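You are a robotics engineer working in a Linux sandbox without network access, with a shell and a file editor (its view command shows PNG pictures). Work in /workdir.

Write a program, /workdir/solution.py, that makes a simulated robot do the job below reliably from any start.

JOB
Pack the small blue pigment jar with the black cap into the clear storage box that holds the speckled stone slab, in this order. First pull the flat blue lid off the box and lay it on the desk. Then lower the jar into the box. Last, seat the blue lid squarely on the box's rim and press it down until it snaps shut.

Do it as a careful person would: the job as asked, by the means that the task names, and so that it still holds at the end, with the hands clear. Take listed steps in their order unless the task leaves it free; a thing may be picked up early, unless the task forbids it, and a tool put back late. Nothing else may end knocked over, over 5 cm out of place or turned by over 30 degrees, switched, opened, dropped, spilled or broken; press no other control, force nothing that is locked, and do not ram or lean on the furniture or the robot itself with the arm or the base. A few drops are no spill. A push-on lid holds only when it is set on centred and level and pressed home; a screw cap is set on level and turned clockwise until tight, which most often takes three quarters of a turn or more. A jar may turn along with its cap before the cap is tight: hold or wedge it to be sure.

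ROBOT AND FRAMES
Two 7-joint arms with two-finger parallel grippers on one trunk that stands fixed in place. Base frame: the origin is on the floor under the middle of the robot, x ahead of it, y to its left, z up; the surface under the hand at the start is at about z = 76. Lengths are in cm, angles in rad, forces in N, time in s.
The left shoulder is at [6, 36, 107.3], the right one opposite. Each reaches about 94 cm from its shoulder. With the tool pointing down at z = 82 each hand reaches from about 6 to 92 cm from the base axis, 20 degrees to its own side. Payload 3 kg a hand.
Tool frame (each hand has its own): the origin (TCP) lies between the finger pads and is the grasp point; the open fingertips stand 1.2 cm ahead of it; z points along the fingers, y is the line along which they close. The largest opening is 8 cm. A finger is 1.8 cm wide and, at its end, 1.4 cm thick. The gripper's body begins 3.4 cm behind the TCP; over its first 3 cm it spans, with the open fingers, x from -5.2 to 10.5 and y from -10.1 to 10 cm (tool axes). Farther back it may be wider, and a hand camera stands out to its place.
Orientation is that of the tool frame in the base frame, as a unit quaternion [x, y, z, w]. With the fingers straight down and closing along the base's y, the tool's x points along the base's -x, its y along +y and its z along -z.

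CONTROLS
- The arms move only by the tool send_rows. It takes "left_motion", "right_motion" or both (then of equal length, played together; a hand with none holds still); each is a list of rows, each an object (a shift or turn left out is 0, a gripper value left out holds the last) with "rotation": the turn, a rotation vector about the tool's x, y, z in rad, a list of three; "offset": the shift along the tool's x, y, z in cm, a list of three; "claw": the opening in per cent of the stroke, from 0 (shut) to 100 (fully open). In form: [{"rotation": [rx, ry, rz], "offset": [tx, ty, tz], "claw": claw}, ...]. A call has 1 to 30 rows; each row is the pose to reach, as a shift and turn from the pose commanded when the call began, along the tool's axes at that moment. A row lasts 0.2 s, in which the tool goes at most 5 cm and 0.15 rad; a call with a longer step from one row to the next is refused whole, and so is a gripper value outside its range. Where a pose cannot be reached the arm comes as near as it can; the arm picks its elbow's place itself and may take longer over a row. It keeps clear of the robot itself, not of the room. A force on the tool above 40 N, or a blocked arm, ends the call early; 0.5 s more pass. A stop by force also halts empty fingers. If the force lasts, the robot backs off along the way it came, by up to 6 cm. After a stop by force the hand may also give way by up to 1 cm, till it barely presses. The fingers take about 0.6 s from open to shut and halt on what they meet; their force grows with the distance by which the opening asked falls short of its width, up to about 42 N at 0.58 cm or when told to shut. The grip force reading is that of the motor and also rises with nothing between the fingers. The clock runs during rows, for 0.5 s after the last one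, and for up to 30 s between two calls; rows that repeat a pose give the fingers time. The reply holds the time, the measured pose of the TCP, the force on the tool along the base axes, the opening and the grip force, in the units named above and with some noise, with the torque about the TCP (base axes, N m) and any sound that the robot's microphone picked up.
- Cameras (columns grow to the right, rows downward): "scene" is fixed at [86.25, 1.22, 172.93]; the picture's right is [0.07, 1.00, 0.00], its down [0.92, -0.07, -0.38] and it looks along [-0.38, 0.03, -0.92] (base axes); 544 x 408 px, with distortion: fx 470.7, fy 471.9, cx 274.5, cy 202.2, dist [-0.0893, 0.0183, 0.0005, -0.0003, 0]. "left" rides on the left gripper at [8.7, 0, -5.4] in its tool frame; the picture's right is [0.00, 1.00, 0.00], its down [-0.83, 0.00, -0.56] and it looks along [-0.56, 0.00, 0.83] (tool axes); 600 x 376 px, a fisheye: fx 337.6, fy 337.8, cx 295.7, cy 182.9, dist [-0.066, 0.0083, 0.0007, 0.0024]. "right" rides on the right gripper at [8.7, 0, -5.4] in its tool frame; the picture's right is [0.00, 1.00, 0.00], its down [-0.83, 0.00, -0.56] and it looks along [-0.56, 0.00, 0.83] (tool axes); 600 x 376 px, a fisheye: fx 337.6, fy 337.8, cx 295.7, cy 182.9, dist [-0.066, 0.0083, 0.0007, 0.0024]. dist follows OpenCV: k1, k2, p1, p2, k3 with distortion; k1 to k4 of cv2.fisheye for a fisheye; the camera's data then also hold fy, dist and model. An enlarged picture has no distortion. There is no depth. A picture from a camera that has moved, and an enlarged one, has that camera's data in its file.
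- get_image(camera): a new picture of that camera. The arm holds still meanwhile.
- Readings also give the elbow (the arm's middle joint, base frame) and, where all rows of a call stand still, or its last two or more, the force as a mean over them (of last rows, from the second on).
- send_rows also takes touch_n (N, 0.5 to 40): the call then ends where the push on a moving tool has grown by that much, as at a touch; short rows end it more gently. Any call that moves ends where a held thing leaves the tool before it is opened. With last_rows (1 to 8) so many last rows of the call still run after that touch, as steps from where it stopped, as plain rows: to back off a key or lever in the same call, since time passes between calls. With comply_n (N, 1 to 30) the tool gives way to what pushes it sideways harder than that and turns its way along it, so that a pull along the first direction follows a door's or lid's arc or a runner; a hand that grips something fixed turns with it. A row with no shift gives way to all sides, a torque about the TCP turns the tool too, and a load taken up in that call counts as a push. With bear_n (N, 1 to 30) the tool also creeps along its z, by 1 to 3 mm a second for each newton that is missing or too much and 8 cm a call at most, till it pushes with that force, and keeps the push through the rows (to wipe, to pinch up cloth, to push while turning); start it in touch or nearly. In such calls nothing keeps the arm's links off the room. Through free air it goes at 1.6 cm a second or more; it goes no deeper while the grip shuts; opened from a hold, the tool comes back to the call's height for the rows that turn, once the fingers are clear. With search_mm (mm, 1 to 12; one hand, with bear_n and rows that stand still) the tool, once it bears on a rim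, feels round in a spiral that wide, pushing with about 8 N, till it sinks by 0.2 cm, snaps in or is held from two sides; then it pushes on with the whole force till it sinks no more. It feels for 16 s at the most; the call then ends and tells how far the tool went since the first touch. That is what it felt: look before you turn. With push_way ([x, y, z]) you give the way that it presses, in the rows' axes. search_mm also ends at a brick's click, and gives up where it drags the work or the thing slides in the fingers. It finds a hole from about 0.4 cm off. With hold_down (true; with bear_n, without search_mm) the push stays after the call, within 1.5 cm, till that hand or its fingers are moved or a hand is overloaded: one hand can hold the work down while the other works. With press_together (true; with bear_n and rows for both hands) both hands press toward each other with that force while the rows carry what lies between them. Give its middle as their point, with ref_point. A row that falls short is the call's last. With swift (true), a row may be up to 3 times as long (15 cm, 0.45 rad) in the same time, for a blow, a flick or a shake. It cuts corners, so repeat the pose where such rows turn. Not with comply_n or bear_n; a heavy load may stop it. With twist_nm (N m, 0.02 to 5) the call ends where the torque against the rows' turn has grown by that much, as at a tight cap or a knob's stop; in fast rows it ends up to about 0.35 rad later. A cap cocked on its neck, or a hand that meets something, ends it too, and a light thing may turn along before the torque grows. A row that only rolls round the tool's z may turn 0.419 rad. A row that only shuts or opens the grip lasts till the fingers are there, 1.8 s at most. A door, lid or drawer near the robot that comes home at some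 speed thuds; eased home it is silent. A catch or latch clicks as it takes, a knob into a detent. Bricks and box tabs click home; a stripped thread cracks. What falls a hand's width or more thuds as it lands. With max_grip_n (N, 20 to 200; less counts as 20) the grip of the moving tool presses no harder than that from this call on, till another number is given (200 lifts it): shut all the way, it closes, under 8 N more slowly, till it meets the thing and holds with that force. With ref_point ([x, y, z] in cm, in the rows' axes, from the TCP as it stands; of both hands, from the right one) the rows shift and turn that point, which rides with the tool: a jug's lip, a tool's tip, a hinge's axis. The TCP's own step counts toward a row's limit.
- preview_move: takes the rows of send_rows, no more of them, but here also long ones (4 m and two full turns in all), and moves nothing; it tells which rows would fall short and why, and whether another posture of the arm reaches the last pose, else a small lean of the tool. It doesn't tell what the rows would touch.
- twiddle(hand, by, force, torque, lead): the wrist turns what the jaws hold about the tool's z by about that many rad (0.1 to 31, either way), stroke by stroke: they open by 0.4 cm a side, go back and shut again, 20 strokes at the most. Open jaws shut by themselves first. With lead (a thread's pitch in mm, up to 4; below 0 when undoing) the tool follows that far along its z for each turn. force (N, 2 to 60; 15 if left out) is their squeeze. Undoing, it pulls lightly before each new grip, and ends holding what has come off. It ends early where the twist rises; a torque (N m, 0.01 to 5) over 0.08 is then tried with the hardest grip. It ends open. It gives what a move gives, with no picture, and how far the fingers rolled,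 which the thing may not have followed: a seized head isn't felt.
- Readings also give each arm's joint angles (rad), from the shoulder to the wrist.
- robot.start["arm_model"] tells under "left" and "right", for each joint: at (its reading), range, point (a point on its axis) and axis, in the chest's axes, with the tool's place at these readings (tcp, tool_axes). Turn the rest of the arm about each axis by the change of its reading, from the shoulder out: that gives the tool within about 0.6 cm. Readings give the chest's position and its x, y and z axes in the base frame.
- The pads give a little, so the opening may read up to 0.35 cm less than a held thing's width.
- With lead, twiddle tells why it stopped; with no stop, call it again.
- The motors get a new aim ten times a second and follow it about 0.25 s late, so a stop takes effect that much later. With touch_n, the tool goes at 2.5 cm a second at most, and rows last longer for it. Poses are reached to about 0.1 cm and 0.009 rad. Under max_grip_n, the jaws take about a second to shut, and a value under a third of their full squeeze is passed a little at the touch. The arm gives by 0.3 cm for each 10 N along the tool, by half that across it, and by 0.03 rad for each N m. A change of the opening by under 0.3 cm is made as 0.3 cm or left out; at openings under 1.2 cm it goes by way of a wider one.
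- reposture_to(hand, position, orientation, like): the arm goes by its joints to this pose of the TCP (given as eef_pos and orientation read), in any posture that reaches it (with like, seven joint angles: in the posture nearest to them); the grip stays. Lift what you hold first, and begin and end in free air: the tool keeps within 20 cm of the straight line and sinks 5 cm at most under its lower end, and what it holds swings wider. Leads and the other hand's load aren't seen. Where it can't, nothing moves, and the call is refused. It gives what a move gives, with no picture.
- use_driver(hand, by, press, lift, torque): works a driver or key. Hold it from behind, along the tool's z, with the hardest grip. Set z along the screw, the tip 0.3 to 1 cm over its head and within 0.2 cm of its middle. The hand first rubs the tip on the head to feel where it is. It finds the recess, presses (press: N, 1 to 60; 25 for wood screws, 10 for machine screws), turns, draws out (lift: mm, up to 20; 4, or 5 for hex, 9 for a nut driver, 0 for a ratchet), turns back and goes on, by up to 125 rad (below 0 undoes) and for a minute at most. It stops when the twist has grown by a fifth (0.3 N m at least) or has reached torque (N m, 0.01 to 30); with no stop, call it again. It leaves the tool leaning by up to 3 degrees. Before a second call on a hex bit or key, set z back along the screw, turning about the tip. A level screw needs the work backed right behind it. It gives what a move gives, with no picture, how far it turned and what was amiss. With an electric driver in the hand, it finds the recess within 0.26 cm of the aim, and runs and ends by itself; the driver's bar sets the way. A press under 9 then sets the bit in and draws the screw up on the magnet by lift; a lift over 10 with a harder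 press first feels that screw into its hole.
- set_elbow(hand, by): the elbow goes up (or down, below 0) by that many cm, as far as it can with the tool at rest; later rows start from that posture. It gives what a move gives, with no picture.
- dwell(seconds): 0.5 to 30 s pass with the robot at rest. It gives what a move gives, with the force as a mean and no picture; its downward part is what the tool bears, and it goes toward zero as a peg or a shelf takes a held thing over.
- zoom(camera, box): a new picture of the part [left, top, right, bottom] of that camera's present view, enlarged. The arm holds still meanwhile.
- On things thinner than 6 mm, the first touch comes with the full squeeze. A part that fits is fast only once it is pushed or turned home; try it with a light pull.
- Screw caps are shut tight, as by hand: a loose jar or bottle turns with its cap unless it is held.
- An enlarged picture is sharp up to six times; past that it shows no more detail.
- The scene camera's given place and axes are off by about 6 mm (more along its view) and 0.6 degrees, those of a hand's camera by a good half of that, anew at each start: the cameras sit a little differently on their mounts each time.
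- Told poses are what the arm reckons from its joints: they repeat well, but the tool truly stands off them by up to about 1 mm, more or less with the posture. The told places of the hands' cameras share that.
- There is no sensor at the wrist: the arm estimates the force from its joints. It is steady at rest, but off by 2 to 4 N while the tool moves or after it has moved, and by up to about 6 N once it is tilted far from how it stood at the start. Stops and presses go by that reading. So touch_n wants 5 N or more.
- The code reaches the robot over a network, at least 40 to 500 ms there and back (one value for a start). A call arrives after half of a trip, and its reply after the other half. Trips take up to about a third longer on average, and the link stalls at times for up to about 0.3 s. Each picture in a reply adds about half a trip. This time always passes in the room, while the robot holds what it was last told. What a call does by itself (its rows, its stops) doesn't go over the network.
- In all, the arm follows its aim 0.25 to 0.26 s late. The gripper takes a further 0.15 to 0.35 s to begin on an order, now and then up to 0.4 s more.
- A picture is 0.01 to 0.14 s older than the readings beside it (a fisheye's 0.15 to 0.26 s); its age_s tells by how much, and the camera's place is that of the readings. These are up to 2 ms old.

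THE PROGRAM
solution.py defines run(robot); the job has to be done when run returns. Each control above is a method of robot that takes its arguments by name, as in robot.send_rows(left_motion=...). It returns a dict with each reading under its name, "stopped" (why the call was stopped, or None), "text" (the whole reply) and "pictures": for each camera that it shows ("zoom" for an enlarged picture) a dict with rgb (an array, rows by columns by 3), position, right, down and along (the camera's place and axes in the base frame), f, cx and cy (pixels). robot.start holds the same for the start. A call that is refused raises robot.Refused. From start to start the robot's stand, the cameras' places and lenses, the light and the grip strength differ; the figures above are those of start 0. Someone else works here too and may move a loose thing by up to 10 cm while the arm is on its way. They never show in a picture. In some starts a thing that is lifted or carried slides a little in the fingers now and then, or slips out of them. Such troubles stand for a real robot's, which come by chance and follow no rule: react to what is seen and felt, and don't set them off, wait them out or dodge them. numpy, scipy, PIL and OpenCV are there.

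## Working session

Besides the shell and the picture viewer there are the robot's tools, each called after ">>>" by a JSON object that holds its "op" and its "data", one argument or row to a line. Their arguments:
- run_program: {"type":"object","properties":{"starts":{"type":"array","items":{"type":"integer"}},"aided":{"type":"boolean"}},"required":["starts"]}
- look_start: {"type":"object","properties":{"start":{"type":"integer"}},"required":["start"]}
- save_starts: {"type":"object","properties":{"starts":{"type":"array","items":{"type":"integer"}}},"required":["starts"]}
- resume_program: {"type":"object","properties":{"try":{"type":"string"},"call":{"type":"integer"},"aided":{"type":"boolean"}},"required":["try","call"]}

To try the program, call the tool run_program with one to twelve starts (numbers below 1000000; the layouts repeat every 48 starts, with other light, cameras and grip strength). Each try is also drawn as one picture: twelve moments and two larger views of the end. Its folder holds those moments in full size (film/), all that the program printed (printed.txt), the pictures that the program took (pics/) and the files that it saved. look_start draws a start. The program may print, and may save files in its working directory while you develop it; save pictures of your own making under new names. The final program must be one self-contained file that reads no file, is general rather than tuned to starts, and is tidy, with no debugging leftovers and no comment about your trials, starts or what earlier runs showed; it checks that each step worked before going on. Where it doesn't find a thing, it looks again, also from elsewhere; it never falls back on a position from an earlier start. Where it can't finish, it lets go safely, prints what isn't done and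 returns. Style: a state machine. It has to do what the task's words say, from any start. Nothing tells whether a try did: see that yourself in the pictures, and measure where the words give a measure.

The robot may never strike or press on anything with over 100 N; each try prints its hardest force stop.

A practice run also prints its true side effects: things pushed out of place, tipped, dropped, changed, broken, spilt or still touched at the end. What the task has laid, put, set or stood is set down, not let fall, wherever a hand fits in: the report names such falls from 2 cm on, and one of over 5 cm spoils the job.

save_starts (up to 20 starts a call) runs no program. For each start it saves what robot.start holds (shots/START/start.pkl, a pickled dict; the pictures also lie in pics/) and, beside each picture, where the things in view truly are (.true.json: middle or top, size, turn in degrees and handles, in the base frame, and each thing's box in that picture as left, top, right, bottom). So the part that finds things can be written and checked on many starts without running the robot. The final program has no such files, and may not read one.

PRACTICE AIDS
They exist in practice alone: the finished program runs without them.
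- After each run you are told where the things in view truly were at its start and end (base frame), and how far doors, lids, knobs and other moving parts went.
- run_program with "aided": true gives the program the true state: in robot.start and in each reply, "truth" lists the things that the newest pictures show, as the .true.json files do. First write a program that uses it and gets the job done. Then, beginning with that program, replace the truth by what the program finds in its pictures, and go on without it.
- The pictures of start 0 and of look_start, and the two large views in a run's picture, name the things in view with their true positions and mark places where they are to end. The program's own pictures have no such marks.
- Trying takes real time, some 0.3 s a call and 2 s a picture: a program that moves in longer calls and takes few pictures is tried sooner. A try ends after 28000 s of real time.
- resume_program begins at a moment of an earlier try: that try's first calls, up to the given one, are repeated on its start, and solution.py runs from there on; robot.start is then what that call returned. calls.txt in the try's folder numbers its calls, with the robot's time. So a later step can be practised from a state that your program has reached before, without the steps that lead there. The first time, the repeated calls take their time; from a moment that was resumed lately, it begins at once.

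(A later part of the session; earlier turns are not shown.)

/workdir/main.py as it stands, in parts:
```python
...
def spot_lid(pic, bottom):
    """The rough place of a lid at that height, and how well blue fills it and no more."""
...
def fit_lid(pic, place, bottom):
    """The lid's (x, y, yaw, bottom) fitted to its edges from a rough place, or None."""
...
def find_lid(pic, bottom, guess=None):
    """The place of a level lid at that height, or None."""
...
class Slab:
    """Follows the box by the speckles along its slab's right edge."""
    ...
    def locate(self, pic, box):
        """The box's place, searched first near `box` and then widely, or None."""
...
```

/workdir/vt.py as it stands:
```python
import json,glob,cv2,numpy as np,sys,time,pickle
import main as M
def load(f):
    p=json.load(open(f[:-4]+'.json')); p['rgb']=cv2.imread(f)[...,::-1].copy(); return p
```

>>> {"op": "run_program", "data": {
  "starts": [100,201,302,403,504,605,706,807,908,1009]
}}

```text
start 100: the program ran to its end; ended at 225 s after 110 calls; force stops 0; side effects: none; picture: runs/037_start100/film.png
truly, at the start (base frame, cm): clear storage box middle [60.0, 5.0, 81.6], turned -90.0 degrees; lapis jar middle [63.0, 30.0, 79.7], turned -90.0 degrees; storage box lid middle [60.0, 5.0, 87.9], turned -90.0 degrees; padded envelope middle [78.4, -17.0, 76.4], turned -87.0 degrees; ink slab middle [60.0, 5.0, 77.0], turned 0.0 degrees; leaflet middle [78.2, 1.0, 76.0], its own corners [[73.0, 8.5, 76.0], [72.9, -6.5, 76.0], [83.4, -6.5, 76.0], [83.4, 8.5, 76.0]], 100% lying open; seal embosser lever middle [99.0, -10.5, 88.5], turned to -0.0 degrees (shut 0.0, open 20.0); ink pad middle [78.0, -32.0, 76.7], turned -90.0 degrees; hole punch lever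 middle [94.6, 8.0, 82.6], turned to -0.0 degrees (shut 0.0, open 20.0); rubber stamp middle [76.0, -43.0, 79.7], turned -90.0 degrees
truly, at the end (base frame, cm): clear storage box middle [60.3, 4.8, 81.6], turned -90.0 degrees; lapis jar middle [60.1, 4.8, 81.3], turned -78.0 degrees; storage box lid middle [60.3, 4.8, 87.9], turned -90.0 degrees; ink slab middle [60.1, 4.8, 77.0], turned 0.0 degrees; leaflet middle [78.2, 1.0, 76.0], its own corners [[73.0, 8.5, 76.0], [72.9, -6.5, 76.0], [83.4, -6.5, 76.0], [83.4, 8.5, 76.0]], 100% lying open; price list middle [78.2, 35.0, 76.0], its own corners [[72.7, 42.3, 76.0], [73.2, 27.3, 76.0], [83.7, 27.7, 76.0], [83.2, 42.7, 76.0]], 100% lying open; certificate middle [78.2, 18.0, 76.0], turned -92.0 degrees; letter scale switch middle [87.1, 33.3, 79.3], slid to 0.0 (shut 0.0, open 1.4); padded envelope middle [78.4, -17.0, 76.4], turned -87.0 degrees; tare key middle [87.3, 21.5, 78.9], slid to -0.0 (shut 0.0, open 0.3); blunt pencil middle [73.5, 54.8, 76.4], turned 1.0 degrees; hole punch lever middle [94.6, 8.0, 82.6], turned to -0.0 degrees (shut 0.0, open 20.0); blunt pencil middle [75.5, 54.8, 76.4], turned 1.0 degrees; adder plus key middle [89.0, 42.5, 79.5], slid to -0.0 (shut 0.0, open 0.3); blunt pencil middle [77.5, 54.8, 76.4], turned 0.0 degrees; adder equals key middle [89.0, 45.5, 79.5], slid to -0.0 (shut 0.0, open 0.3)
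truly, parts that move: seal embosser lever turns from 0 (shut) to 20 (open) degrees: -0 at the start, -0 to -0 on the way, -0 at the end; hole punch lever turns from 0 (shut) to 20 (open) degrees: -0 at the start, -0 to -0 on the way, -0 at the end; desk card drawer slides from 0 (shut) to 360 (open) mm: 0 at the start, 0 to 0 on the way, 0 at the end; tare key slides from 0 (shut) to 3 (open) mm: -0 at the start, -0 to -0 on the way, -0 at the end; letter scale switch slides from 0 (shut) to 14 (open) mm: 0 at the start, 0 to 0 on the way, 0 at the end; desk stamp drawer slides from 0 (shut) to 360 (open) mm: 0 at the start, 0 to 0 on the way, 0 at the end; adder plus key slides from 0 (shut) to 3 (open) mm: -0 at the start, -0 to -0 on the way, -0 at the end; adder equals key slides from 0 (shut) to 3 (open) mm: -0 at the start, -0 to -0 on the way, -0 at the end
stow_jar: stopped in row 6 (left hand): the held thing left the tool; the commanded pose is now the measured one
Done: the jar is in the box and the lid is shut.

start 201: the program ran to its end; ended at 179 s after 93 calls; force stops 0; side effects: none; picture: runs/037_start201/film.png
truly, at the start (base frame, cm): clear storage box middle [60.0, 5.0, 81.6], turned -90.0 degrees; lapis jar middle [63.0, 30.0, 79.7], turned -90.0 degrees; storage box lid middle [60.0, 5.0, 87.9], turned -90.0 degrees; padded envelope middle [78.4, -17.0, 76.4], turned -87.0 degrees; seal embosser lever middle [99.0, -10.5, 88.5], turned to -0.0 degrees (shut 0.0, open 20.0); leaflet middle [78.2, 1.0, 76.0], its own corners [[73.0, 8.5, 76.0], [72.9, -6.5, 76.0], [83.4, -6.5, 76.0], [83.4, 8.5, 76.0]], 100% lying open; ink slab middle [60.0, 5.0, 77.0], turned 0.0 degrees; price list middle [78.2, 35.0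, 76.0], its own corners [[72.7, 42.3, 76.0], [73.2, 27.3, 76.0], [83.7, 27.7, 76.0], [83.2, 42.7, 76.0]], 100% lying open; ink pad middle [78.0, -32.0, 76.7], turned -90.0 degrees; letter scale switch middle [87.1, 33.3, 79.3], slid to 0.0 (shut 0.0, open 1.4)
truly, at the end (base frame, cm): clear storage box middle [60.3, 5.0, 81.6], turned -90.0 degrees; lapis jar middle [60.0, 5.0, 81.3], turned -90.0 degrees; storage box lid middle [60.3, 5.0, 87.9], turned -90.0 degrees; ink slab middle [60.2, 5.0, 77.0], turned 0.0 degrees; leaflet middle [78.2, 1.0, 76.0], its own corners [[73.0, 8.5, 76.0], [72.9, -6.5, 76.0], [83.4, -6.5, 76.0], [83.4, 8.5, 76.0]], 100% lying open; price list middle [78.2, 35.0, 76.0], its own corners [[72.7, 42.3, 76.0], [73.2, 27.3, 76.0], [83.7, 27.7, 76.0], [83.2, 42.7, 76.0]], 100% lying open; certificate middle [78.2, 18.0, 76.0], turned -92.0 degrees; letter scale switch middle [87.1, 33.3, 79.3], slid to 0.0 (shut 0.0, open 1.4); padded envelope middle [78.4, -17.0, 76.4], turned -87.0 degrees; tare key middle [87.3, 21.5, 78.9], slid to -0.0 (shut 0.0, open 0.3); blunt pencil middle [73.5, 54.8, 76.4], turned 1.0 degrees; hole punch lever middle [94.6, 8.0, 82.6], turned to -0.0 degrees (shut 0.0, open 20.0); blunt pencil middle [75.5, 54.8, 76.4], turned 1.0 degrees; adder plus key middle [89.0, 42.5, 79.5], slid to -0.0 (shut 0.0, open 0.3); blunt pencil middle [77.5, 54.8, 76.4], turned 0.0 degrees; adder equals key middle [89.0, 45.5, 79.5], slid to -0.0 (shut 0.0, open 0.3)
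truly, parts that move: seal embosser lever turns from 0 (shut) to 20 (open) degrees: -0 at the start, -0 to -0 on the way, -0 at the end; letter scale switch slides from 0 (shut) to 14 (open) mm: 0 at the start, 0 to 0 on the way, 0 at the end; tare key slides from 0 (shut) to 3 (open) mm: -0 at the start, -0 to -0 on the way, -0 at the end; adder plus key slides from 0 (shut) to 3 (open) mm: -0 at the start, -0 to -0 on the way, -0 at the end; hole punch lever turns from 0 (shut) to 20 (open) degrees: -0 at the start, -0 to -0 on the way, -0 at the end; desk card drawer slides from 0 (shut) to 360 (open) mm: 0 at the start, 0 to 0 on the way, 0 at the end; desk stamp drawer slides from 0 (shut) to 360 (open) mm: 0 at the start, 0 to 0 on the way, 0 at the end; adder equals key slides from 0 (shut) to 3 (open) mm: -0 at the start, -0 to -0 on the way, -0 at the end
Done: the jar is in the box and the lid is shut.

start 302: the program ran to its end; ended at 170 s after 92 calls; force stops 0; side effects: none; picture: runs/037_start302/film.png
truly, at the start (base frame, cm): clear storage box middle [60.0, 5.0, 81.6], turned -90.0 degrees; lapis jar middle [63.0, 30.0, 79.7], turned -90.0 degrees; storage box lid middle [60.0, 5.0, 87.9], turned -90.0 degrees; ink slab middle [60.0, 5.0, 77.0], turned 0.0 degrees; padded envelope middle [78.4, -17.0, 76.4], turned -87.0 degrees; leaflet middle [78.2, 1.0, 76.0], its own corners [[73.0, 8.5, 76.0], [72.9, -6.5, 76.0], [83.4, -6.5, 76.0], [83.4, 8.5, 76.0]], 100% lying open; ink pad middle [78.0, -32.0, 76.7], turned -90.0 degrees
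truly, at the end (base frame, cm): clear storage box middle [60.3, 5.2, 81.6], turned -90.0 degrees; lapis jar middle [60.1, 5.2, 81.3], turned -90.0 degrees; storage box lid middle [60.3, 5.2, 87.9], turned -90.0 degrees; ink slab middle [60.1, 5.1, 77.0], turned 0.0 degrees; leaflet middle [78.2, 1.0, 76.0], its own corners [[73.0, 8.5, 76.0], [72.9, -6.5, 76.0], [83.4, -6.5, 76.0], [83.4, 8.5, 76.0]], 100% lying open; price list middle [78.2, 35.0, 76.0], its own corners [[72.7, 42.3, 76.0], [73.2, 27.3, 76.0], [83.7, 27.7, 76.0], [83.2, 42.7, 76.0]], 100% lying open; certificate middle [78.2, 18.0, 76.0], turned -92.0 degrees; letter scale switch middle [87.1, 33.3, 79.3], slid to 0.0 (shut 0.0, open 1.4); padded envelope middle [78.4, -17.0, 76.4], turned -87.0 degrees; tare key middle [87.3, 21.5, 78.9], slid to -0.0 (shut 0.0, open 0.3); blunt pencil middle [73.5, 54.8, 76.4], turned 1.0 degrees; hole punch lever middle [94.6, 8.0, 82.6], turned to -0.0 degrees (shut 0.0, open 20.0); blunt pencil middle [75.5, 54.8, 76.4], turned 1.0 degrees; adder plus key middle [89.0, 42.5, 79.5], slid to -0.0 (shut 0.0, open 0.3); blunt pencil middle [77.5, 54.8, 76.4], turned 0.0 degrees; adder equals key middle [89.0, 45.5, 79.5], slid to -0.0 (shut 0.0, open 0.3)
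truly, parts that move: seal embosser lever turns from 0 (shut) to 20 (open) degrees: -0 at the start, -0 to -0 on the way, -0 at the end; desk card drawer slides from 0 (shut) to 360 (open) mm: 0 at the start, 0 to 0 on the way, 0 at the end; desk stamp drawer slides from 0 (shut) to 360 (open) mm: 0 at the start, 0 to 0 on the way, 0 at the end; letter scale switch slides from 0 (shut) to 14 (open) mm: 0 at the start, 0 to 0 on the way, 0 at the end; tare key slides from 0 (shut) to 3 (open) mm: -0 at the start, -0 to -0 on the way, -0 at the end; hole punch lever turns from 0 (shut) to 20 (open) degrees: -0 at the start, -0 to -0 on the way, -0 at the end; adder plus key slides from 0 (shut) to 3 (open) mm: -0 at the start, -0 to -0 on the way, -0 at the end; adder equals key slides from 0 (shut) to 3 (open) mm: -0 at the start, -0 to -0 on the way, -0 at the end
Done: the jar is in the box and the lid is shut.

start 403: the program ran to its end; ended at 159 s after 91 calls; force stops 0; side effects: none; picture: runs/037_start403/film.png
truly, at the start (base frame, cm): clear storage box middle [60.0, 5.0, 81.6], turned -90.0 degrees; lapis jar middle [63.0, 30.0, 79.7], turned -90.0 degrees; storage box lid middle [60.0, 5.0, 87.9], turned -90.0 degrees; ink slab middle [60.0, 5.0, 77.0], turned 0.0 degrees; padded envelope middle [78.4, -17.0, 76.4], turned -87.0 degrees; leaflet middle [78.2, 1.0, 76.0], its own corners [[73.0, 8.5, 76.0], [72.9, -6.5, 76.0], [83.4, -6.5, 76.0], [83.4, 8.5, 76.0]], 100% lying open; price list middle [78.2, 35.0, 76.0], its own corners [[72.7, 42.3, 76.0], [73.2, 27.3, 76.0], [83.7, 27.7, 76.0], [83.2, 42.7, 76.0]], 100% lying open
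truly, at the end (base frame, cm): clear storage box middle [60.1, 4.9, 81.6], turned -90.0 degrees; lapis jar middle [60.0, 5.1, 81.3], turned -90.0 degrees; storage box lid middle [60.1, 4.9, 87.9], turned -90.0 degrees; ink slab middle [60.1, 5.0, 77.0], turned 0.0 degrees; leaflet middle [78.2, 1.0, 76.0], its own corners [[73.0, 8.5, 76.0], [72.9, -6.5, 76.0], [83.4, -6.5, 76.0], [83.4, 8.5, 76.0]], 100% lying open; price list middle [78.2, 35.0, 76.0], its own corners [[72.7, 42.3, 76.0], [73.2, 27.3, 76.0], [83.7, 27.7, 76.0], [83.2, 42.7, 76.0]], 100% lying open; certificate middle [78.2, 18.0, 76.0], turned -92.0 degrees; letter scale switch middle [87.1, 33.3, 79.3], slid to 0.0 (shut 0.0, open 1.4); padded envelope middle [78.4, -17.0, 76.4], turned -87.0 degrees; tare key middle [87.3, 21.5, 78.9], slid to -0.0 (shut 0.0, open 0.3); blunt pencil middle [73.5, 54.8, 76.4], turned 1.0 degrees; hole punch lever middle [94.6, 8.0, 82.6], turned to -0.0 degrees (shut 0.0, open 20.0); blunt pencil middle [75.5, 54.8, 76.4], turned 1.0 degrees; adder plus key middle [89.0, 42.5, 79.5], slid to -0.0 (shut 0.0, open 0.3); blunt pencil middle [77.5, 54.8, 76.4], turned 0.0 degrees; adder equals key middle [89.0, 45.5, 79.5], slid to -0.0 (shut 0.0, open 0.3)
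truly, parts that move: seal embosser lever turns from 0 (shut) to 20 (open) degrees: -0 at the start, -0 to -0 on the way, -0 at the end; desk card drawer slides from 0 (shut) to 360 (open) mm: 0 at the start, 0 to 0 on the way, 0 at the end; letter scale switch slides from 0 (shut) to 14 (open) mm: 0 at the start, 0 to 0 on the way, 0 at the end; tare key slides from 0 (shut) to 3 (open) mm: -0 at the start, -0 to -0 on the way, -0 at the end; desk stamp drawer slides from 0 (shut) to 360 (open) mm: 0 at the start, 0 to 0 on the way, 0 at the end; hole punch lever turns from 0 (shut) to 20 (open) degrees: -0 at the start, -0 to -0 on the way, -0 at the end; adder plus key slides from 0 (shut) to 3 (open) mm: -0 at the start, -0 to -0 on the way, -0 at the end; adder equals key slides from 0 (shut) to 3 (open) mm: -0 at the start, -0 to -0 on the way, -0 at the end
Done: the jar is in the box and the lid is shut.

start 504: the program ran to its end; ended at 189 s after 92 calls; force stops 0; side effects: none; picture: runs/037_start504/film.png
truly, at the start (base frame, cm): clear storage box middle [60.0, 5.0, 81.6], turned -90.0 degrees; lapis jar middle [63.0, 30.0, 79.7], turned -90.0 degrees; storage box lid middle [60.0, 5.0, 87.9], turned -90.0 degrees; padded envelope middle [78.4, -17.0, 76.4], turned -87.0 degrees; ink pad middle [78.0, -32.0, 76.7], turned -90.0 degrees; ink slab middle [60.0, 5.0, 77.0], turned 0.0 degrees; seal embosser lever middle [99.0, -10.5, 88.5], turned to -0.0 degrees (shut 0.0, open 20.0); leaflet middle [78.2, 1.0, 76.0], its own corners [[72.9, 8.5, 76.0], [73.0, -6.5, 76.0], [83.5, -6.5, 76.0], [83.4, 8.5, 76.0]], 100% lying open; rubber stamp middle [76.0, -43.0, 79.7], turned -90.0 degrees
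truly, at the end (base frame, cm): clear storage box middle [60.3, 5.2, 81.6], turned -90.0 degrees; lapis jar middle [53.3, 8.3, 81.3], turned -100.0 degrees; storage box lid middle [60.3, 5.2, 87.9], turned -90.0 degrees; ink slab middle [60.1, 5.2, 77.0], turned 0.0 degrees; leaflet middle [78.2, 1.0, 76.0], its own corners [[72.9, 8.5, 76.0], [73.0, -6.5, 76.0], [83.5, -6.5, 76.0], [83.4, 8.5, 76.0]], 100% lying open; price list middle [78.2, 35.0, 76.0], its own corners [[72.7, 42.3, 76.0], [73.2, 27.3, 76.0], [83.7, 27.7, 76.0], [83.2, 42.7, 76.0]], 100% lying open; certificate middle [78.2, 18.0, 76.0], turned -92.0 degrees; letter scale switch middle [87.1, 33.3, 79.3], slid to 0.0 (shut 0.0, open 1.4); padded envelope middle [78.4, -17.0, 76.4], turned -87.0 degrees; tare key middle [87.3, 21.5, 78.9], slid to -0.0 (shut 0.0, open 0.3); blunt pencil middle [73.5, 54.8, 76.4], turned 1.0 degrees; desk stamp drawer middle [69.1, 31.6, 65.0], slid to 0.0 (shut 0.0, open 36.0); hole punch lever middle [94.6, 8.0, 82.6], turned to -0.0 degrees (shut 0.0, open 20.0); blunt pencil middle [75.5, 54.8, 76.4], turned 1.0 degrees; adder plus key middle [88.9, 42.5, 79.5], slid to -0.0 (shut 0.0, open 0.3); blunt pencil middle [77.5, 54.8, 76.4], turned 0.0 degrees
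truly, parts that move: seal embosser lever turns from 0 (shut) to 20 (open) degrees: -0 at the start, -0 to -0 on the way, -0 at the end; hole punch lever turns from 0 (shut) to 20 (open) degrees: -0 at the start, -0 to -0 on the way, -0 at the end; desk card drawer slides from 0 (shut) to 360 (open) mm: 0 at the start, 0 to 0 on the way, 0 at the end; letter scale switch slides from 0 (shut) to 14 (open) mm: 0 at the start, 0 to 0 on the way, 0 at the end; tare key slides from 0 (shut) to 3 (open) mm: -0 at the start, -0 to -0 on the way, -0 at the end; desk stamp drawer slides from 0 (shut) to 360 (open) mm: 0 at the start, 0 to 0 on the way, 0 at the end; adder plus key slides from 0 (shut) to 3 (open) mm: -0 at the start, -0 to -0 on the way, -0 at the end; adder equals key slides from 0 (shut) to 3 (open) mm: -0 at the start, -0 to -0 on the way, -0 at the end
Done: the jar is in the box and the lid is shut.

start 605: the program ran to its end; ended at 188 s after 107 calls; force stops 0; side effects: none; picture: runs/037_start605/film.png
truly, at the start (base frame, cm): clear storage box middle [55.0, 5.0, 81.6], turned -90.0 degrees; lapis jar middle [58.0, 30.0, 79.7], turned -90.0 degrees; storage box lid middle [55.0, 5.0, 87.9], turned -90.0 degrees; ink slab middle [55.0, 5.0, 77.0], turned 0.0 degrees
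truly, at the end (base frame, cm): clear storage box middle [55.1, 5.1, 81.6], turned -90.0 degrees; lapis jar middle [55.1, 5.1, 81.3], turned -87.0 degrees; storage box lid middle [55.1, 5.1, 87.9], turned -90.0 degrees; ink slab middle [55.1, 5.1, 77.0], turned 0.0 degrees; leaflet middle [73.2, 1.0, 76.0], its own corners [[68.0, 8.5, 76.0], [67.9, -6.5, 76.0], [78.4, -6.5, 76.0], [78.4, 8.5, 76.0]], 100% lying open; price list middle [73.2, 35.0, 76.0], its own corners [[67.7, 42.3, 76.0], [68.2, 27.3, 76.0], [78.7, 27.7, 76.0], [78.2, 42.7, 76.0]], 100% lying open; certificate middle [73.2, 18.0, 76.0], turned -92.0 degrees; letter scale switch middle [82.1, 33.3, 79.3], slid to 0.0 (shut 0.0, open 1.4); padded envelope middle [73.4, -17.0, 76.4], turned -87.0 degrees; tare key middle [82.3, 21.5, 78.9], slid to -0.0 (shut 0.0, open 0.3); blunt pencil middle [68.5, 54.8, 76.4], turned 1.0 degrees; hole punch lever middle [89.6, 8.0, 82.6], turned to -0.0 degrees (shut 0.0, open 20.0); blunt pencil middle [70.5, 54.8, 76.4], turned 1.0 degrees; adder plus key middle [84.0, 42.5, 79.5], slid to -0.0 (shut 0.0, open 0.3); blunt pencil middle [72.5, 54.8, 76.4], turned 0.0 degrees; adder equals key middle [84.0, 45.5, 79.5], slid to -0.0 (shut 0.0, open 0.3)
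truly, parts that move: seal embosser lever turns from 0 (shut) to 20 (open) degrees: -0 at the start, -0 to -0 on the way, -0 at the end; desk card drawer slides from 0 (shut) to 360 (open) mm: 0 at the start, 0 to 0 on the way, 0 at the end; tare key slides from 0 (shut) to 3 (open) mm: -0 at the start, -0 to -0 on the way, -0 at the end; letter scale switch slides from 0 (shut) to 14 (open) mm: 0 at the start, 0 to 0 on the way, 0 at the end; desk stamp drawer slides from 0 (shut) to 360 (open) mm: 0 at the start, 0 to 0 on the way, 0 at the end; hole punch lever turns from 0 (shut) to 20 (open) degrees: -0 at the start, -0 to -0 on the way, -0 at the end; adder plus key slides from 0 (shut) to 3 (open) mm: -0 at the start, -0 to -0 on the way, -0 at the end; adder equals key slides from 0 (shut) to 3 (open) mm: -0 at the start, -0 to -0 on the way, -0 at the end
stow_jar: the jar is not between the fingers
Done: the jar is in the box and the lid is shut.

start 706: the program ran to its end; ended at 246 s after 129 calls; force stops 0; side effects: none; picture: runs/037_start706/film.png
truly, at the start (base frame, cm): clear storage box middle [60.0, 5.0, 81.6], turned -90.0 degrees; lapis jar middle [63.0, 30.0, 79.7], turned -90.0 degrees; storage box lid middle [60.0, 5.0, 87.9], turned -90.0 degrees; ink slab middle [60.0, 5.0, 77.0], turned 0.0 degrees
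truly, at the end (base frame, cm): clear storage box middle [60.1, 5.1, 81.6], turned -90.0 degrees; lapis jar middle [60.0, 5.1, 81.3], turned 164.0 degrees; storage box lid middle [60.1, 5.1, 87.9], turned -89.0 degrees; ink slab middle [60.1, 5.0, 77.0], turned 0.0 degrees; leaflet middle [78.2, 1.0, 76.0], its own corners [[73.0, 8.5, 76.0], [72.9, -6.5, 76.0], [83.4, -6.5, 76.0], [83.4, 8.5, 76.0]], 100% lying open; price list middle [78.2, 35.0, 76.0], its own corners [[72.7, 42.3, 76.0], [73.2, 27.3, 76.0], [83.7, 27.7, 76.0], [83.2, 42.7, 76.0]], 100% lying open; certificate middle [78.2, 18.0, 76.0], turned -92.0 degrees; letter scale switch middle [87.1, 33.3, 79.3], slid to 0.0 (shut 0.0, open 1.4); padded envelope middle [78.4, -17.0, 76.4], turned -87.0 degrees; tare key middle [87.3, 21.5, 78.9], slid to -0.0 (shut 0.0, open 0.3); blunt pencil middle [73.5, 54.8, 76.4], turned 1.0 degrees; hole punch lever middle [94.6, 8.0, 82.6], turned to -0.0 degrees (shut 0.0, open 20.0); blunt pencil middle [75.5, 54.8, 76.4], turned 1.0 degrees; adder plus key middle [89.0, 42.5, 79.5], slid to -0.0 (shut 0.0, open 0.3); blunt pencil middle [77.5, 54.8, 76.4], turned 0.0 degrees; adder equals key middle [89.0, 45.5, 79.5], slid to -0.0 (shut 0.0, open 0.3)
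truly, parts that move: seal embosser lever turns from 0 (shut) to 20 (open) degrees: -0 at the start, -0 to -0 on the way, -0 at the end; desk card drawer slides from 0 (shut) to 360 (open) mm: 0 at the start, 0 to 0 on the way, 0 at the end; tare key slides from 0 (shut) to 3 (open) mm: -0 at the start, -0 to -0 on the way, -0 at the end; desk stamp drawer slides from 0 (shut) to 360 (open) mm: 0 at the start, 0 to 0 on the way, 0 at the end; letter scale switch slides from 0 (shut) to 14 (open) mm: 0 at the start, 0 to 0 on the way, 0 at the end; hole punch lever turns from 0 (shut) to 20 (open) degrees: -0 at the start, -0 to -0 on the way, -0 at the end; adder plus key slides from 0 (shut) to 3 (open) mm: -0 at the start, -0 to -0 on the way, -0 at the end; adder equals key slides from 0 (shut) to 3 (open) mm: -0 at the start, -0 to -0 on the way, -0 at the end
stow_jar: stopped in row 6 (left hand): the held thing left the tool; the commanded pose is now the measured one
Done: the jar is in the box and the lid is shut.

start 807: the program ran to its end; ended at 187 s after 93 calls; force stops 0; side effects: none; picture: runs/037_start807/film.png
truly, at the start (base frame, cm): clear storage box middle [60.0, 5.0, 81.6], turned -90.0 degrees; lapis jar middle [63.0, 30.0, 79.7], turned -90.0 degrees; storage box lid middle [60.0, 5.0, 87.9], turned -90.0 degrees; padded envelope middle [78.4, -17.0, 76.4], turned -87.0 degrees; ink slab middle [60.0, 5.0, 77.0], turned 0.0 degrees
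truly, at the end (base frame, cm): clear storage box middle [60.1, 5.0, 81.6], turned -90.0 degrees; lapis jar middle [59.9, 5.0, 81.3], turned -90.0 degrees; storage box lid middle [60.1, 5.0, 87.9], turned -90.0 degrees; ink slab middle [60.1, 5.0, 77.0], turned 0.0 degrees; leaflet middle [78.2, 1.0, 76.0], its own corners [[73.0, 8.5, 76.0], [72.9, -6.5, 76.0], [83.4, -6.5, 76.0], [83.4, 8.5, 76.0]], 100% lying open; price list middle [78.2, 35.0, 76.0], its own corners [[72.7, 42.3, 76.0], [73.2, 27.3, 76.0], [83.7, 27.7, 76.0], [83.2, 42.7, 76.0]], 100% lying open; certificate middle [78.2, 18.0, 76.0], turned -92.0 degrees; letter scale switch middle [87.1, 33.3, 79.3], slid to 0.0 (shut 0.0, open 1.4); padded envelope middle [78.4, -17.0, 76.4], turned -87.0 degrees; tare key middle [87.3, 21.5, 78.9], slid to -0.0 (shut 0.0, open 0.3); blunt pencil middle [73.5, 54.8, 76.4], turned 1.0 degrees; hole punch lever middle [94.6, 8.0, 82.6], turned to -0.0 degrees (shut 0.0, open 20.0); blunt pencil middle [75.5, 54.8, 76.4], turned 1.0 degrees; adder plus key middle [89.0, 42.5, 79.5], slid to -0.0 (shut 0.0, open 0.3); blunt pencil middle [77.5, 54.8, 76.4], turned 0.0 degrees; adder equals key middle [89.0, 45.5, 79.5], slid to -0.0 (shut 0.0, open 0.3)
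truly, parts that move: seal embosser lever turns from 0 (shut) to 20 (open) degrees: -0 at the start, -0 to -0 on the way, -0 at the end; desk card drawer slides from 0 (shut) to 360 (open) mm: 0 at the start, 0 to 0 on the way, 0 at the end; desk stamp drawer slides from 0 (shut) to 360 (open) mm: 0 at the start, 0 to 0 on the way, 0 at the end; letter scale switch slides from 0 (shut) to 14 (open) mm: 0 at the start, 0 to 0 on the way, 0 at the end; tare key slides from 0 (shut) to 3 (open) mm: -0 at the start, -0 to -0 on the way, -0 at the end; hole punch lever turns from 0 (shut) to 20 (open) degrees: -0 at the start, -0 to -0 on the way, -0 at the end; adder plus key slides from 0 (shut) to 3 (open) mm: -0 at the start, -0 to -0 on the way, -0 at the end; adder equals key slides from 0 (shut) to 3 (open) mm: -0 at the start, -0 to -0 on the way, -0 at the end
Done: the jar is in the box and the lid is shut.

start 908: the program ran to its end; ended at 192 s after 92 calls; force stops 0; side effects: none; picture: runs/037_start908/film.png
truly, at the start (base frame, cm): clear storage box middle [60.0, 5.0, 81.6], turned -90.0 degrees; lapis jar middle [63.0, 30.0, 79.7], turned -90.0 degrees; storage box lid middle [60.0, 5.0, 87.9], turned -90.0 degrees; padded envelope middle [78.4, -17.0, 76.4], turned -87.0 degrees; seal embosser lever middle [99.0, -10.5, 88.5], turned to -0.0 degrees (shut 0.0, open 20.0); leaflet middle [78.2, 1.0, 76.0], its own corners [[73.0, 8.5, 76.0], [72.9, -6.5, 76.0], [83.4, -6.5, 76.0], [83.4, 8.5, 76.0]], 100% lying open; ink slab middle [60.0, 5.0, 77.0], turned 0.0 degrees; ink pad middle [78.0, -32.0, 76.7], turned -90.0 degrees
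truly, at the end (base frame, cm): clear storage box middle [60.1, 5.0, 81.6], turned -90.0 degrees; lapis jar middle [60.1, 4.9, 81.3], turned -90.0 degrees; storage box lid middle [60.1, 5.0, 87.9], turned -89.0 degrees; ink slab middle [60.1, 5.0, 77.0], turned 0.0 degrees; leaflet middle [78.2, 1.0, 76.0], its own corners [[73.0, 8.5, 76.0], [72.9, -6.5, 76.0], [83.4, -6.5, 76.0], [83.4, 8.5, 76.0]], 100% lying open; price list middle [78.2, 35.0, 76.0], its own corners [[72.7, 42.3, 76.0], [73.2, 27.3, 76.0], [83.7, 27.7, 76.0], [83.2, 42.7, 76.0]], 100% lying open; certificate middle [78.2, 18.0, 76.0], turned -92.0 degrees; letter scale switch middle [87.1, 33.3, 79.3], slid to 0.0 (shut 0.0, open 1.4); padded envelope middle [78.4, -17.0, 76.4], turned -87.0 degrees; tare key middle [87.3, 21.5, 78.9], slid to -0.0 (shut 0.0, open 0.3); desk stamp drawer middle [69.1, 31.6, 65.0], slid to 0.0 (shut 0.0, open 36.0); blunt pencil middle [73.5, 54.8, 76.4], turned 1.0 degrees; hole punch lever middle [94.6, 8.0, 82.6], turned to -0.0 degrees (shut 0.0, open 20.0); blunt pencil middle [75.5, 54.8, 76.4], turned 1.0 degrees; adder plus key middle [89.0, 42.5, 79.5], slid to -0.0 (shut 0.0, open 0.3); blunt pencil middle [77.5, 54.8, 76.4], turned 0.0 degrees
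truly, parts that move: seal embosser lever turns from 0 (shut) to 20 (open) degrees: -0 at the start, -0 to -0 on the way, -0 at the end; desk card drawer slides from 0 (shut) to 360 (open) mm: 0 at the start, 0 to 0 on the way, 0 at the end; desk stamp drawer slides from 0 (shut) to 360 (open) mm: 0 at the start, 0 to 0 on the way, 0 at the end; tare key slides from 0 (shut) to 3 (open) mm: -0 at the start, -0 to -0 on the way, -0 at the end; letter scale switch slides from 0 (shut) to 14 (open) mm: 0 at the start, 0 to 0 on the way, 0 at the end; hole punch lever turns from 0 (shut) to 20 (open) degrees: -0 at the start, -0 to -0 on the way, -0 at the end; adder plus key slides from 0 (shut) to 3 (open) mm: -0 at the start, -0 to -0 on the way, -0 at the end; adder equals key slides from 0 (shut) to 3 (open) mm: -0 at the start, -0 to -0 on the way, -0 at the end
Done: the jar is in the box and the lid is shut.

start 1009: the program ran to its end; ended at 224 s after 111 calls; force stops 0; side effects: none; picture: runs/037_start1009/film.png
truly, at the start (base frame, cm): clear storage box middle [60.0, 0.0, 81.6], turned -90.0 degrees; lapis jar middle [63.0, 25.0, 79.7], turned -90.0 degrees; storage box lid middle [60.0, 0.0, 87.9], turned -90.0 degrees; price list middle [78.2, 30.0, 76.0], its own corners [[72.7, 37.3, 76.0], [73.2, 22.3, 76.0], [83.7, 22.7, 76.0], [83.2, 37.7, 76.0]], 100% lying open; letter scale switch middle [87.1, 28.3, 79.3], slid to 0.0 (shut 0.0, open 1.4); certificate middle [78.2, 13.0, 76.0], turned -92.0 degrees; tare key middle [87.3, 16.5, 78.9], slid to -0.0 (shut 0.0, open 0.3); blunt pencil middle [73.5, 49.8, 76.4], turned 1.0 degrees; ink slab middle [60.0, 0.0, 77.0], turned 0.0 degrees; adder plus key middle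 [88.9, 37.5, 79.5], slid to -0.0 (shut 0.0, open 0.3); blunt pencil middle [75.5, 49.8, 76.4], turned 1.0 degrees; adder equals key middle [88.9, 40.5, 79.5], slid to -0.0 (shut 0.0, open 0.3); blunt pencil middle [77.5, 49.8, 76.4], turned 0.0 degrees; adder minus key middle [91.9, 37.5, 80.1], slid to -0.0 (shut 0.0, open 0.3); adder zero key middle [89.0, 43.5, 79.5], slid to -0.0 (shut 0.0, open 0.3)
truly, at the end (base frame, cm): clear storage box middle [60.4, 0.1, 81.6], turned -89.0 degrees; lapis jar middle [53.8, 1.9, 81.3], turned -78.0 degrees; storage box lid middle [60.0, 0.1, 87.9], turned -90.0 degrees; ink slab middle [60.2, 0.1, 77.0], turned 1.0 degrees; leaflet middle [78.2, -4.0, 76.0], its own corners [[73.0, 3.5, 76.0], [72.9, -11.5, 76.0], [83.4, -11.5, 76.0], [83.4, 3.5, 76.0]], 100% lying open; price list middle [78.2, 30.0, 76.0], its own corners [[72.7, 37.3, 76.0], [73.2, 22.3, 76.0], [83.7, 22.7, 76.0], [83.2, 37.7, 76.0]], 100% lying open; certificate middle [78.2, 13.0, 76.0], turned -92.0 degrees; letter scale switch middle [87.1, 28.3, 79.3], slid to 0.0 (shut 0.0, open 1.4); padded envelope middle [78.4, -22.0, 76.4], turned -87.0 degrees; tare key middle [87.3, 16.5, 78.9], slid to -0.0 (shut 0.0, open 0.3); blunt pencil middle [73.5, 49.8, 76.4], turned 1.0 degrees; hole punch lever middle [94.6, 3.0, 82.6], turned to -0.0 degrees (shut 0.0, open 20.0); blunt pencil middle [75.5, 49.8, 76.4], turned 1.0 degrees; adder plus key middle [88.9, 37.5, 79.5], slid to -0.0 (shut 0.0, open 0.3); blunt pencil middle [77.5, 49.8, 76.4], turned 0.0 degrees; adder equals key middle [88.9, 40.5, 79.5], slid to -0.0 (shut 0.0, open 0.3)
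truly, parts that move: letter scale switch slides from 0 (shut) to 14 (open) mm: 0 at the start, 0 to 0 on the way, 0 at the end; tare key slides from 0 (shut) to 3 (open) mm: -0 at the start, -0 to -0 on the way, -0 at the end; adder plus key slides from 0 (shut) to 3 (open) mm: -0 at the start, -0 to -0 on the way, -0 at the end; adder equals key slides from 0 (shut) to 3 (open) mm: -0 at the start, -0 to -0 on the way, -0 at the end; adder minus key slides from 0 (shut) to 3 (open) mm: -0 at the start, -0 to -0 on the way, -0 at the end; adder zero key slides from 0 (shut) to 3 (open) mm: -0 at the start, -0 to -0 on the way, -0 at the end; seal embosser lever turns from 0 (shut) to 20 (open) degrees: -0 at the start, -0 to -0 on the way, -0 at the end; desk stamp drawer slides from 0 (shut) to 360 (open) mm: 0 at the start, 0 to 0 on the way, 0 at the end
Done: the jar is in the box and the lid is shut.
```

```bash
cd /workdir/runs/037_start1009 && cat printed.txt; sed -n 80,115p calls.txt | tr '\n' ';'; echo; ls pics | grep png | tr '\n' ' '; ls film; cd /workdir; cat > t9.py <<'EOF'
from vt import *
np.set_printoptions(precision=2,suppress=True)
d='runs/037_start1009/pics/'
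zs=sorted(glob.glob(d+'*zoom.png'))
p0=load(zs[0]); first=M.fit_lid(p0,np.array([60.,0,0]),M.RIM); box=first[:3]; print(zs[0],first)
slab=M.Slab(p0,box)
for f in zs[1:]+sorted(glob.glob(d+'1*right.png')):
    p=load(f); s=slab.locate(p,box); l=M.fit_lid(p,box,M.RIM)
    print(f[-13:],np.round(p['position'],1),'slab',None if s is None else s-box,'lid',None if l is None else l-first)
EOF
python3 t9.py
```

```text
Done: the jar is in the box and the lid is shut.
80 166.7 s send_rows;81 167.2 s preview_move;82 172.5 s send_rows;83 175.0 s send_rows;84 177.0 s send_rows;85 178.5 s send_rows;86 180.7 s send_rows;87 181.2 s zoom;88 183.2 s send_rows;89 185.4 s send_rows;90 185.8 s get_image;91 188.5 s send_rows;92 190.7 s send_rows;93 192.6 s send_rows;94 192.9 s get_image;95 194.8 s send_rows;96 197.4 s send_rows;97 199.3 s send_rows;98 200.8 s send_rows;99 203.0 s send_rows;100 203.5 s zoom;101 206.0 s send_rows;102 208.6 s send_rows;103 211.0 s send_rows;104 212.7 s send_rows;105 214.2 s send_rows;106 215.8 s send_rows;107 217.3 s send_rows;108 218.9 s send_rows;109 220.4 s send_rows;110 222.3 s send_rows;111 223.8 s send_rows;
000_left.png 000_right.png 000_scene.png 001_right.png 003_zoom.png 006_zoom.png 011_right.png 014_right.png 031_right.png 035_zoom.png 038_right.png 043_right.png 056_zoom.png 060_zoom.png 062_left.png 065_left.png 069_left.png 079_zoom.png 087_left.png 090_zoom.png 093_zoom.png 098_right.png 110_zoom.png 114_right.png 118_right.png 125_zoom.png 00_0s.png
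01_20s.png
02_33s.png
03_54s.png
04_67s.png
05_84s.png
06_99s.png
07_124s.png
08_142s.png
09_172s.png
10_193s.png
11_224s.png
runs/037_start1009/pics/003_zoom.png [60.25 -1.1   0.09 87.33]
/006_zoom.png [ 60.3 -28.4 105.5] slab [-0.01 -0.01  0.02] lid [-0.    0.01 -0.05 -0.02]
/035_zoom.png [ 59.8 -27.3 105.5] slab [0.11 0.07 0.56] lid [ 0.09  0.03 -0.2   0.12]
/056_zoom.png [ 59.3 -58.6  94.3] slab [0.1  0.34 1.02] lid None
/060_zoom.png [ 60.3 -27.2 105.3] slab [0.14 0.06 0.55] lid None
/079_zoom.png [ 60.2 -27.3 105.4] slab [0.13 0.08 0.54] lid None
/090_zoom.png [ 60.2 -27.2 105.5] slab [0.12 0.05 0.57] lid None
/093_zoom.png [ 59.6 -58.4  94.2] slab [0.1  0.33 0.96] lid None
/110_zoom.png [ 60.2 -27.2 105.6] slab [0.14 0.07 0.56] lid [0.3  0.08 0.57 0.11]
/125_zoom.png [ 60.2 -27.3 105.5] slab [0.13 0.05 0.55] lid [-0.02  0.08  0.39 -0.07]
114_right.png [ 55.5 -19.5  97.1] slab [0.24 0.44 0.61] lid None
118_right.png [ 55.4 -18.8  95.9] slab [0.2  0.48 0.6 ] lid None
```

View /workdir/runs/037_start1009/film.png

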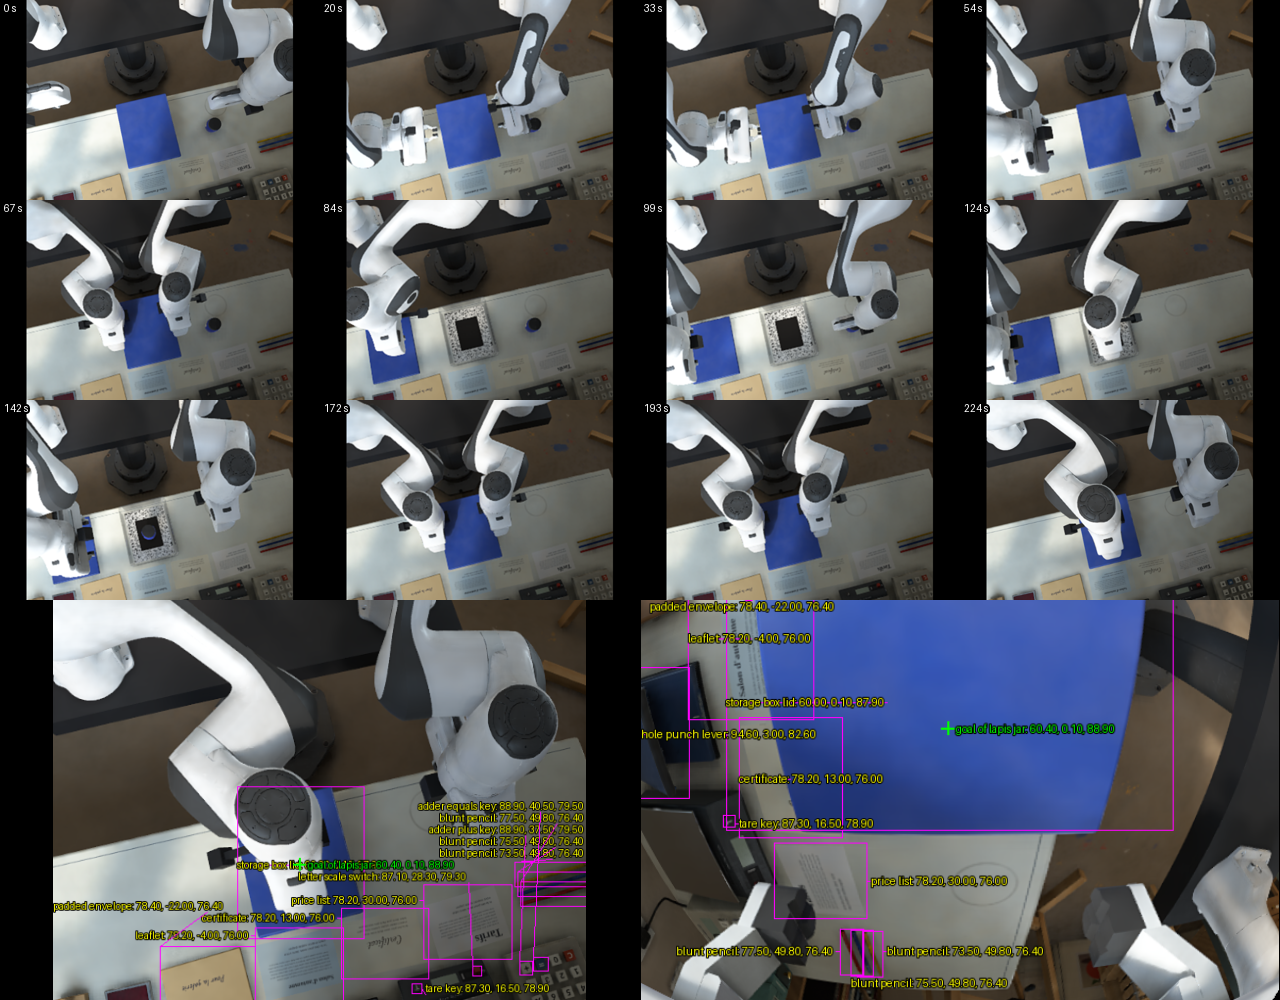

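```bash
cd /workdir && for f in runs/0{2,3}*/printed.txt; do n=$(grep -c '^centre_lid' $f); if [ $n -gt 0 ]; then echo -n "$(dirname $f | cut -c6-): "; grep -o 'err \[[^]]*\] cam' $f | head -1| tr '\n' ' '; grep -o '{B[^}]*}' $f | tr '\n' ' '; grep '^lay_lid\|^centre_lid' $f | grep -o 'lid-box \[[^]]*\] true \[[^]]*\]' | cut -c9- | tr -s ' ' | tr '\n' '|'; echo; fi; done
cat > t10.py <<'EOF'
from vt import *
np.set_printoptions(precision=2,suppress=True)
for d in sorted(glob.glob('runs/037_*/pics/')):
    zs=sorted(glob.glob(d+'*zoom.png'))
    p0=load(zs[0]); first=M.fit_lid(p0,M.find_lid(p0,M.RIM),M.RIM); box=first[:3]
    slab=M.Slab(p0,box); out=[]
    for f in zs[1:]:
        p=load(f)
        if p['position'][2]<100: continue
        s=slab.locate(p,box); l=M.fit_lid(p,box,M.RIM)
        if l is not None and s is not None: out.append('S%s L%s'%(s-box,l-first))
    print(d[9:-6],' | '.join(out))
EOF
python3 t10.py
```

```text
021_start0: err [-0.11 -0.03  0.13] cam [-0. -0.02 -0.07] true [0. 0. 0.]|[0.09 0.01 0.62] true [0. 0. 0.]|[ 0.07 -0.02 -0.28] true [ 0. 0. -1.]|
021_start1: err [ 0.   -0.02 -0.11] cam [ 0.01 -0.02 -0.05] true [0. 0. 0.]|[ 0.01 0.02 -0.03] true [0. 0.1 0. ]|
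022_start10: err [-0.09  0.01  0.31] cam [-0.01 -0. -0.02] true [0. 0. 0.]|[ 0. 0.02 -0.5 ] true [ 0. 0. -1.]|
022_start11: err [-0.14 -0.05 -0.1 ] cam [-0. 0.01 0.02] true [0. 0. 0.]|[ 0.12 0.02 -0.25] true [-0.1 0. -1. ]|
022_start12: err [-0.18  0.01  0.06] cam [-0.01 -0.02 -0.03] true [0. 0. 0.]|[-0.04 0.03 -0.37] true [0. 0. 0.]|
022_start4: err [-0.04  0.08  0.08] cam [0. 0. 0.01] true [0.1 0. 0. ]|[-0.01 0.02 -0.4 ] true [-0.1 0.1 0. ]|
022_start5: err [0.   0.07 0.42] cam [-0. -0.03 -0.05] true [0. 0. 0.]|[-0.02 0. -0.33] true [ 0. 0.1 -1. ]|
022_start6: err [-0.06 -0.21  0.14] cam [0.01 0. 0.01] true [0. 0.1 0. ]|[ 0.17 -0.12 0.28] true [ 0.2 -0.1 0. ]|[-0.03 -0.01 0.1 ] true [0. 0. 0.]|
022_start7: err [-0.04 -0.08  0.  ] cam [-0. -0.03 0.02] true [0. 0. 0.]|[ 0. -0.03 -0.07] true [-0.1 0. 0. ]|
022_start9: err [-0.12 -0.06  0.23] cam [-0. -0.03 -0.02] true [0. 0. 0.]|[-0.06 -0.02 0.2 ] true [0. 0. 0.]|
030_start13: err [-0.04 -0.1   0.19] cam [ 0.01 -0.06 -0.62] true [ 0. -0.1 0. ]|[ 0.07 -0.03 0.08] true [0. 0. 1.]|
030_start14: err [-0.04 -0.19  0.11] cam [ 0. -0.04 -0.63] true [ 0. -0.1 -1. ]|[ 0.14 -0.17 -0.3 ] true [ 0.1 -0.2 -1. ]|[-0.02 0.03 0.27] true [-0.1 0.1 0. ]|
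030_start2: err [-0.15 -0.04  0.07] cam [-0.01 -0.04 -0.22] true [ 0. 0. -1.]|[-0.01 -0.01 -0.1 ] true [ 0. 0. -1.]|
030_start3: err [ 0.   -0.01  0.09] cam [-0.02 -0.05 -0.8 ] true [0. 0. 0.]|[ 0.12 0.05 -0.07] true [-0.1 0. 0. ]|
030_start7: err [-0.03 -0.09  0.  ] cam [-0.02 -0.05 -0.88] true [ 0. 0. -1.]|[ 0.03 -0.05 -0.59] true [0. 0. 0.]|
030_start8: err [-0.1  -0.01  0.19] cam [ 0.21 0.44 -0.48] true [0.2 0.4 0. ]|[ 0.1 -0.02 -0.26] true [-0.1 0. 0. ]|
034_start15: err [ 0.05 -0.07 -0.16] cam [-0.02 -0.03 -0.35] true [0. 0. 0.]|[ 0.07 -0.03 -0.67] true [-0.1 0. 0. ]|[ 0. -0. 0.79] true [0. 0. 1.]|[0. 0.01 0.08] true [0. 0. 0.]|
034_start16: err [-0.02  0.01 -0.14] cam [-0.01 -0.05 -0.21] true [-0.1 0. 0. ]|[-0.03 0.01 -0.14] true [-0.1 0. 0. ]|
034_start17: err [ 0.04  0.01 -0.22] cam [-0. -0.05 -0.3 ] true [0. 0. 0.]|[-0.02 0.05 -0.42] true [0. 0. 0.]|
035_start18: err [-0.06 -0.08  0.12] cam [-0.01 -0.04 -0.64] true [ 0. -0.1 -1. ]|[ 0. -0.03 -1.56] true [ 0. 0. -2.]|
036_start19: err [-0.05  0.01  0.  ] cam [-0.01 -0.06 -0.35] true [0. 0. 0.]|[0.03 0.05 0.13] true [-0.6 0. 0. ]|[0.01 0.04 0.13] true [-0.6 0. 0. ]|[ 0.39 0.01 -0.1 ] true [0. 0.1 0. ]|
start100 S[ 0.08 -0.11  0.52] L[ 0.09 -0.16 -0.01  0.13] | S[ 0.15 -0.16  0.43] L[ 0.29 -0.19  0.4   0.14]
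start1009 S[-0.01 -0.01  0.02] L[-0.    0.01 -0.04 -0.02] | S[0.11 0.07 0.56] L[ 0.09  0.03 -0.19  0.12] | S[0.14 0.07 0.56] L[0.31 0.07 0.58 0.11] | S[0.13 0.05 0.55] L[-0.02  0.08  0.41 -0.07]
start201 S[0.11 0.01 0.25] L[ 0.09 -0.01 -0.06  0.1 ] | S[ 0.13 -0.    0.3 ] L[ 0.21 -0.02 -0.29  0.11]
start302 S[0.06 0.05 0.23] L[ 0.06  0.03 -0.1   0.12] | S[0.08 0.11 0.22] L[0.21 0.16 0.07 0.12]
start403 S[ 0.03 -0.05  0.34] L[ 0.04 -0.05  0.72  0.09] | S[ 0.07 -0.07  0.33] L[ 0.11 -0.06 -0.06  0.09]Traceback (most recent call last):
  File "/workdir/t10.py", line 5, in <module>
    p0=load(zs[0]); first=M.fit_lid(p0,M.find_lid(p0,M.RIM),M.RIM); box=first[:3]
                          ~~~~~~~~~^^^^^^^^^^^^^^^^^^^^^^^^^^^^^^^
  File "/workdir/main.py", line 283, in fit_lid
    state = np.array([*place, bottom])
                     ^^^^^^^^^^^^^^^^
TypeError: Value after * must be an iterable, not NoneType
```

```bash
cd /workdir && cat > t11.py <<'EOF'
from vt import *
np.set_printoptions(precision=2,suppress=True)
ims=[]
for d in sorted(glob.glob('runs/037_*/pics/')):
    zs=sorted(glob.glob(d+'*zoom.png'))
    p0=load(zs[0]); g,c=M.spot_lid(p0,M.RIM); print(d,zs[0][-12:],g,round(c,2),M.fit_lid(p0,g,M.RIM))
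    ims.append(cv2.resize(p0['rgb'][...,::-1],(300,300)))
cv2.imwrite('/tmp/z.png',np.vstack([np.hstack(ims[:5]),np.hstack(ims[5:])]))
EOF
python3 t11.py
```

```text
runs/037_start100/pics/ 003_zoom.png [60.   3.5  0. ] 0.48 [59.94  5.1   0.09 86.88]
runs/037_start1009/pics/ 003_zoom.png [60.5 -2.   0. ] 0.88 [60.25 -1.1   0.08 87.33]
runs/037_start201/pics/ 003_zoom.png [60.  4.  0.] 0.74 [59.75  5.29 -0.13 87.07]
runs/037_start302/pics/ 003_zoom.png [60.  4.  0.] 0.48 [59.9   5.45 -0.02 86.7 ]
runs/037_start403/pics/ 003_zoom.png [60.  4.  0.] 0.55 [59.71  5.22  0.07 87.2 ]
runs/037_start504/pics/ 003_zoom.png [ 70.05   2.47 -15.  ] 0.28 None
runs/037_start605/pics/ 003_zoom.png [55.  4.  0.] 0.53 [54.87  5.06  0.2  87.16]
runs/037_start706/pics/ 003_zoom.png [60.  4.  0.] 0.91 [59.91  5.34  0.2  86.98]
runs/037_start807/pics/ 003_zoom.png [60.5  3.5  0. ] 0.56 [60.47  4.71 -0.13 87.38]
runs/037_start908/pics/ 003_zoom.png [60.5  3.   0. ] 0.56 [59.89  4.52  0.14 86.85]
```

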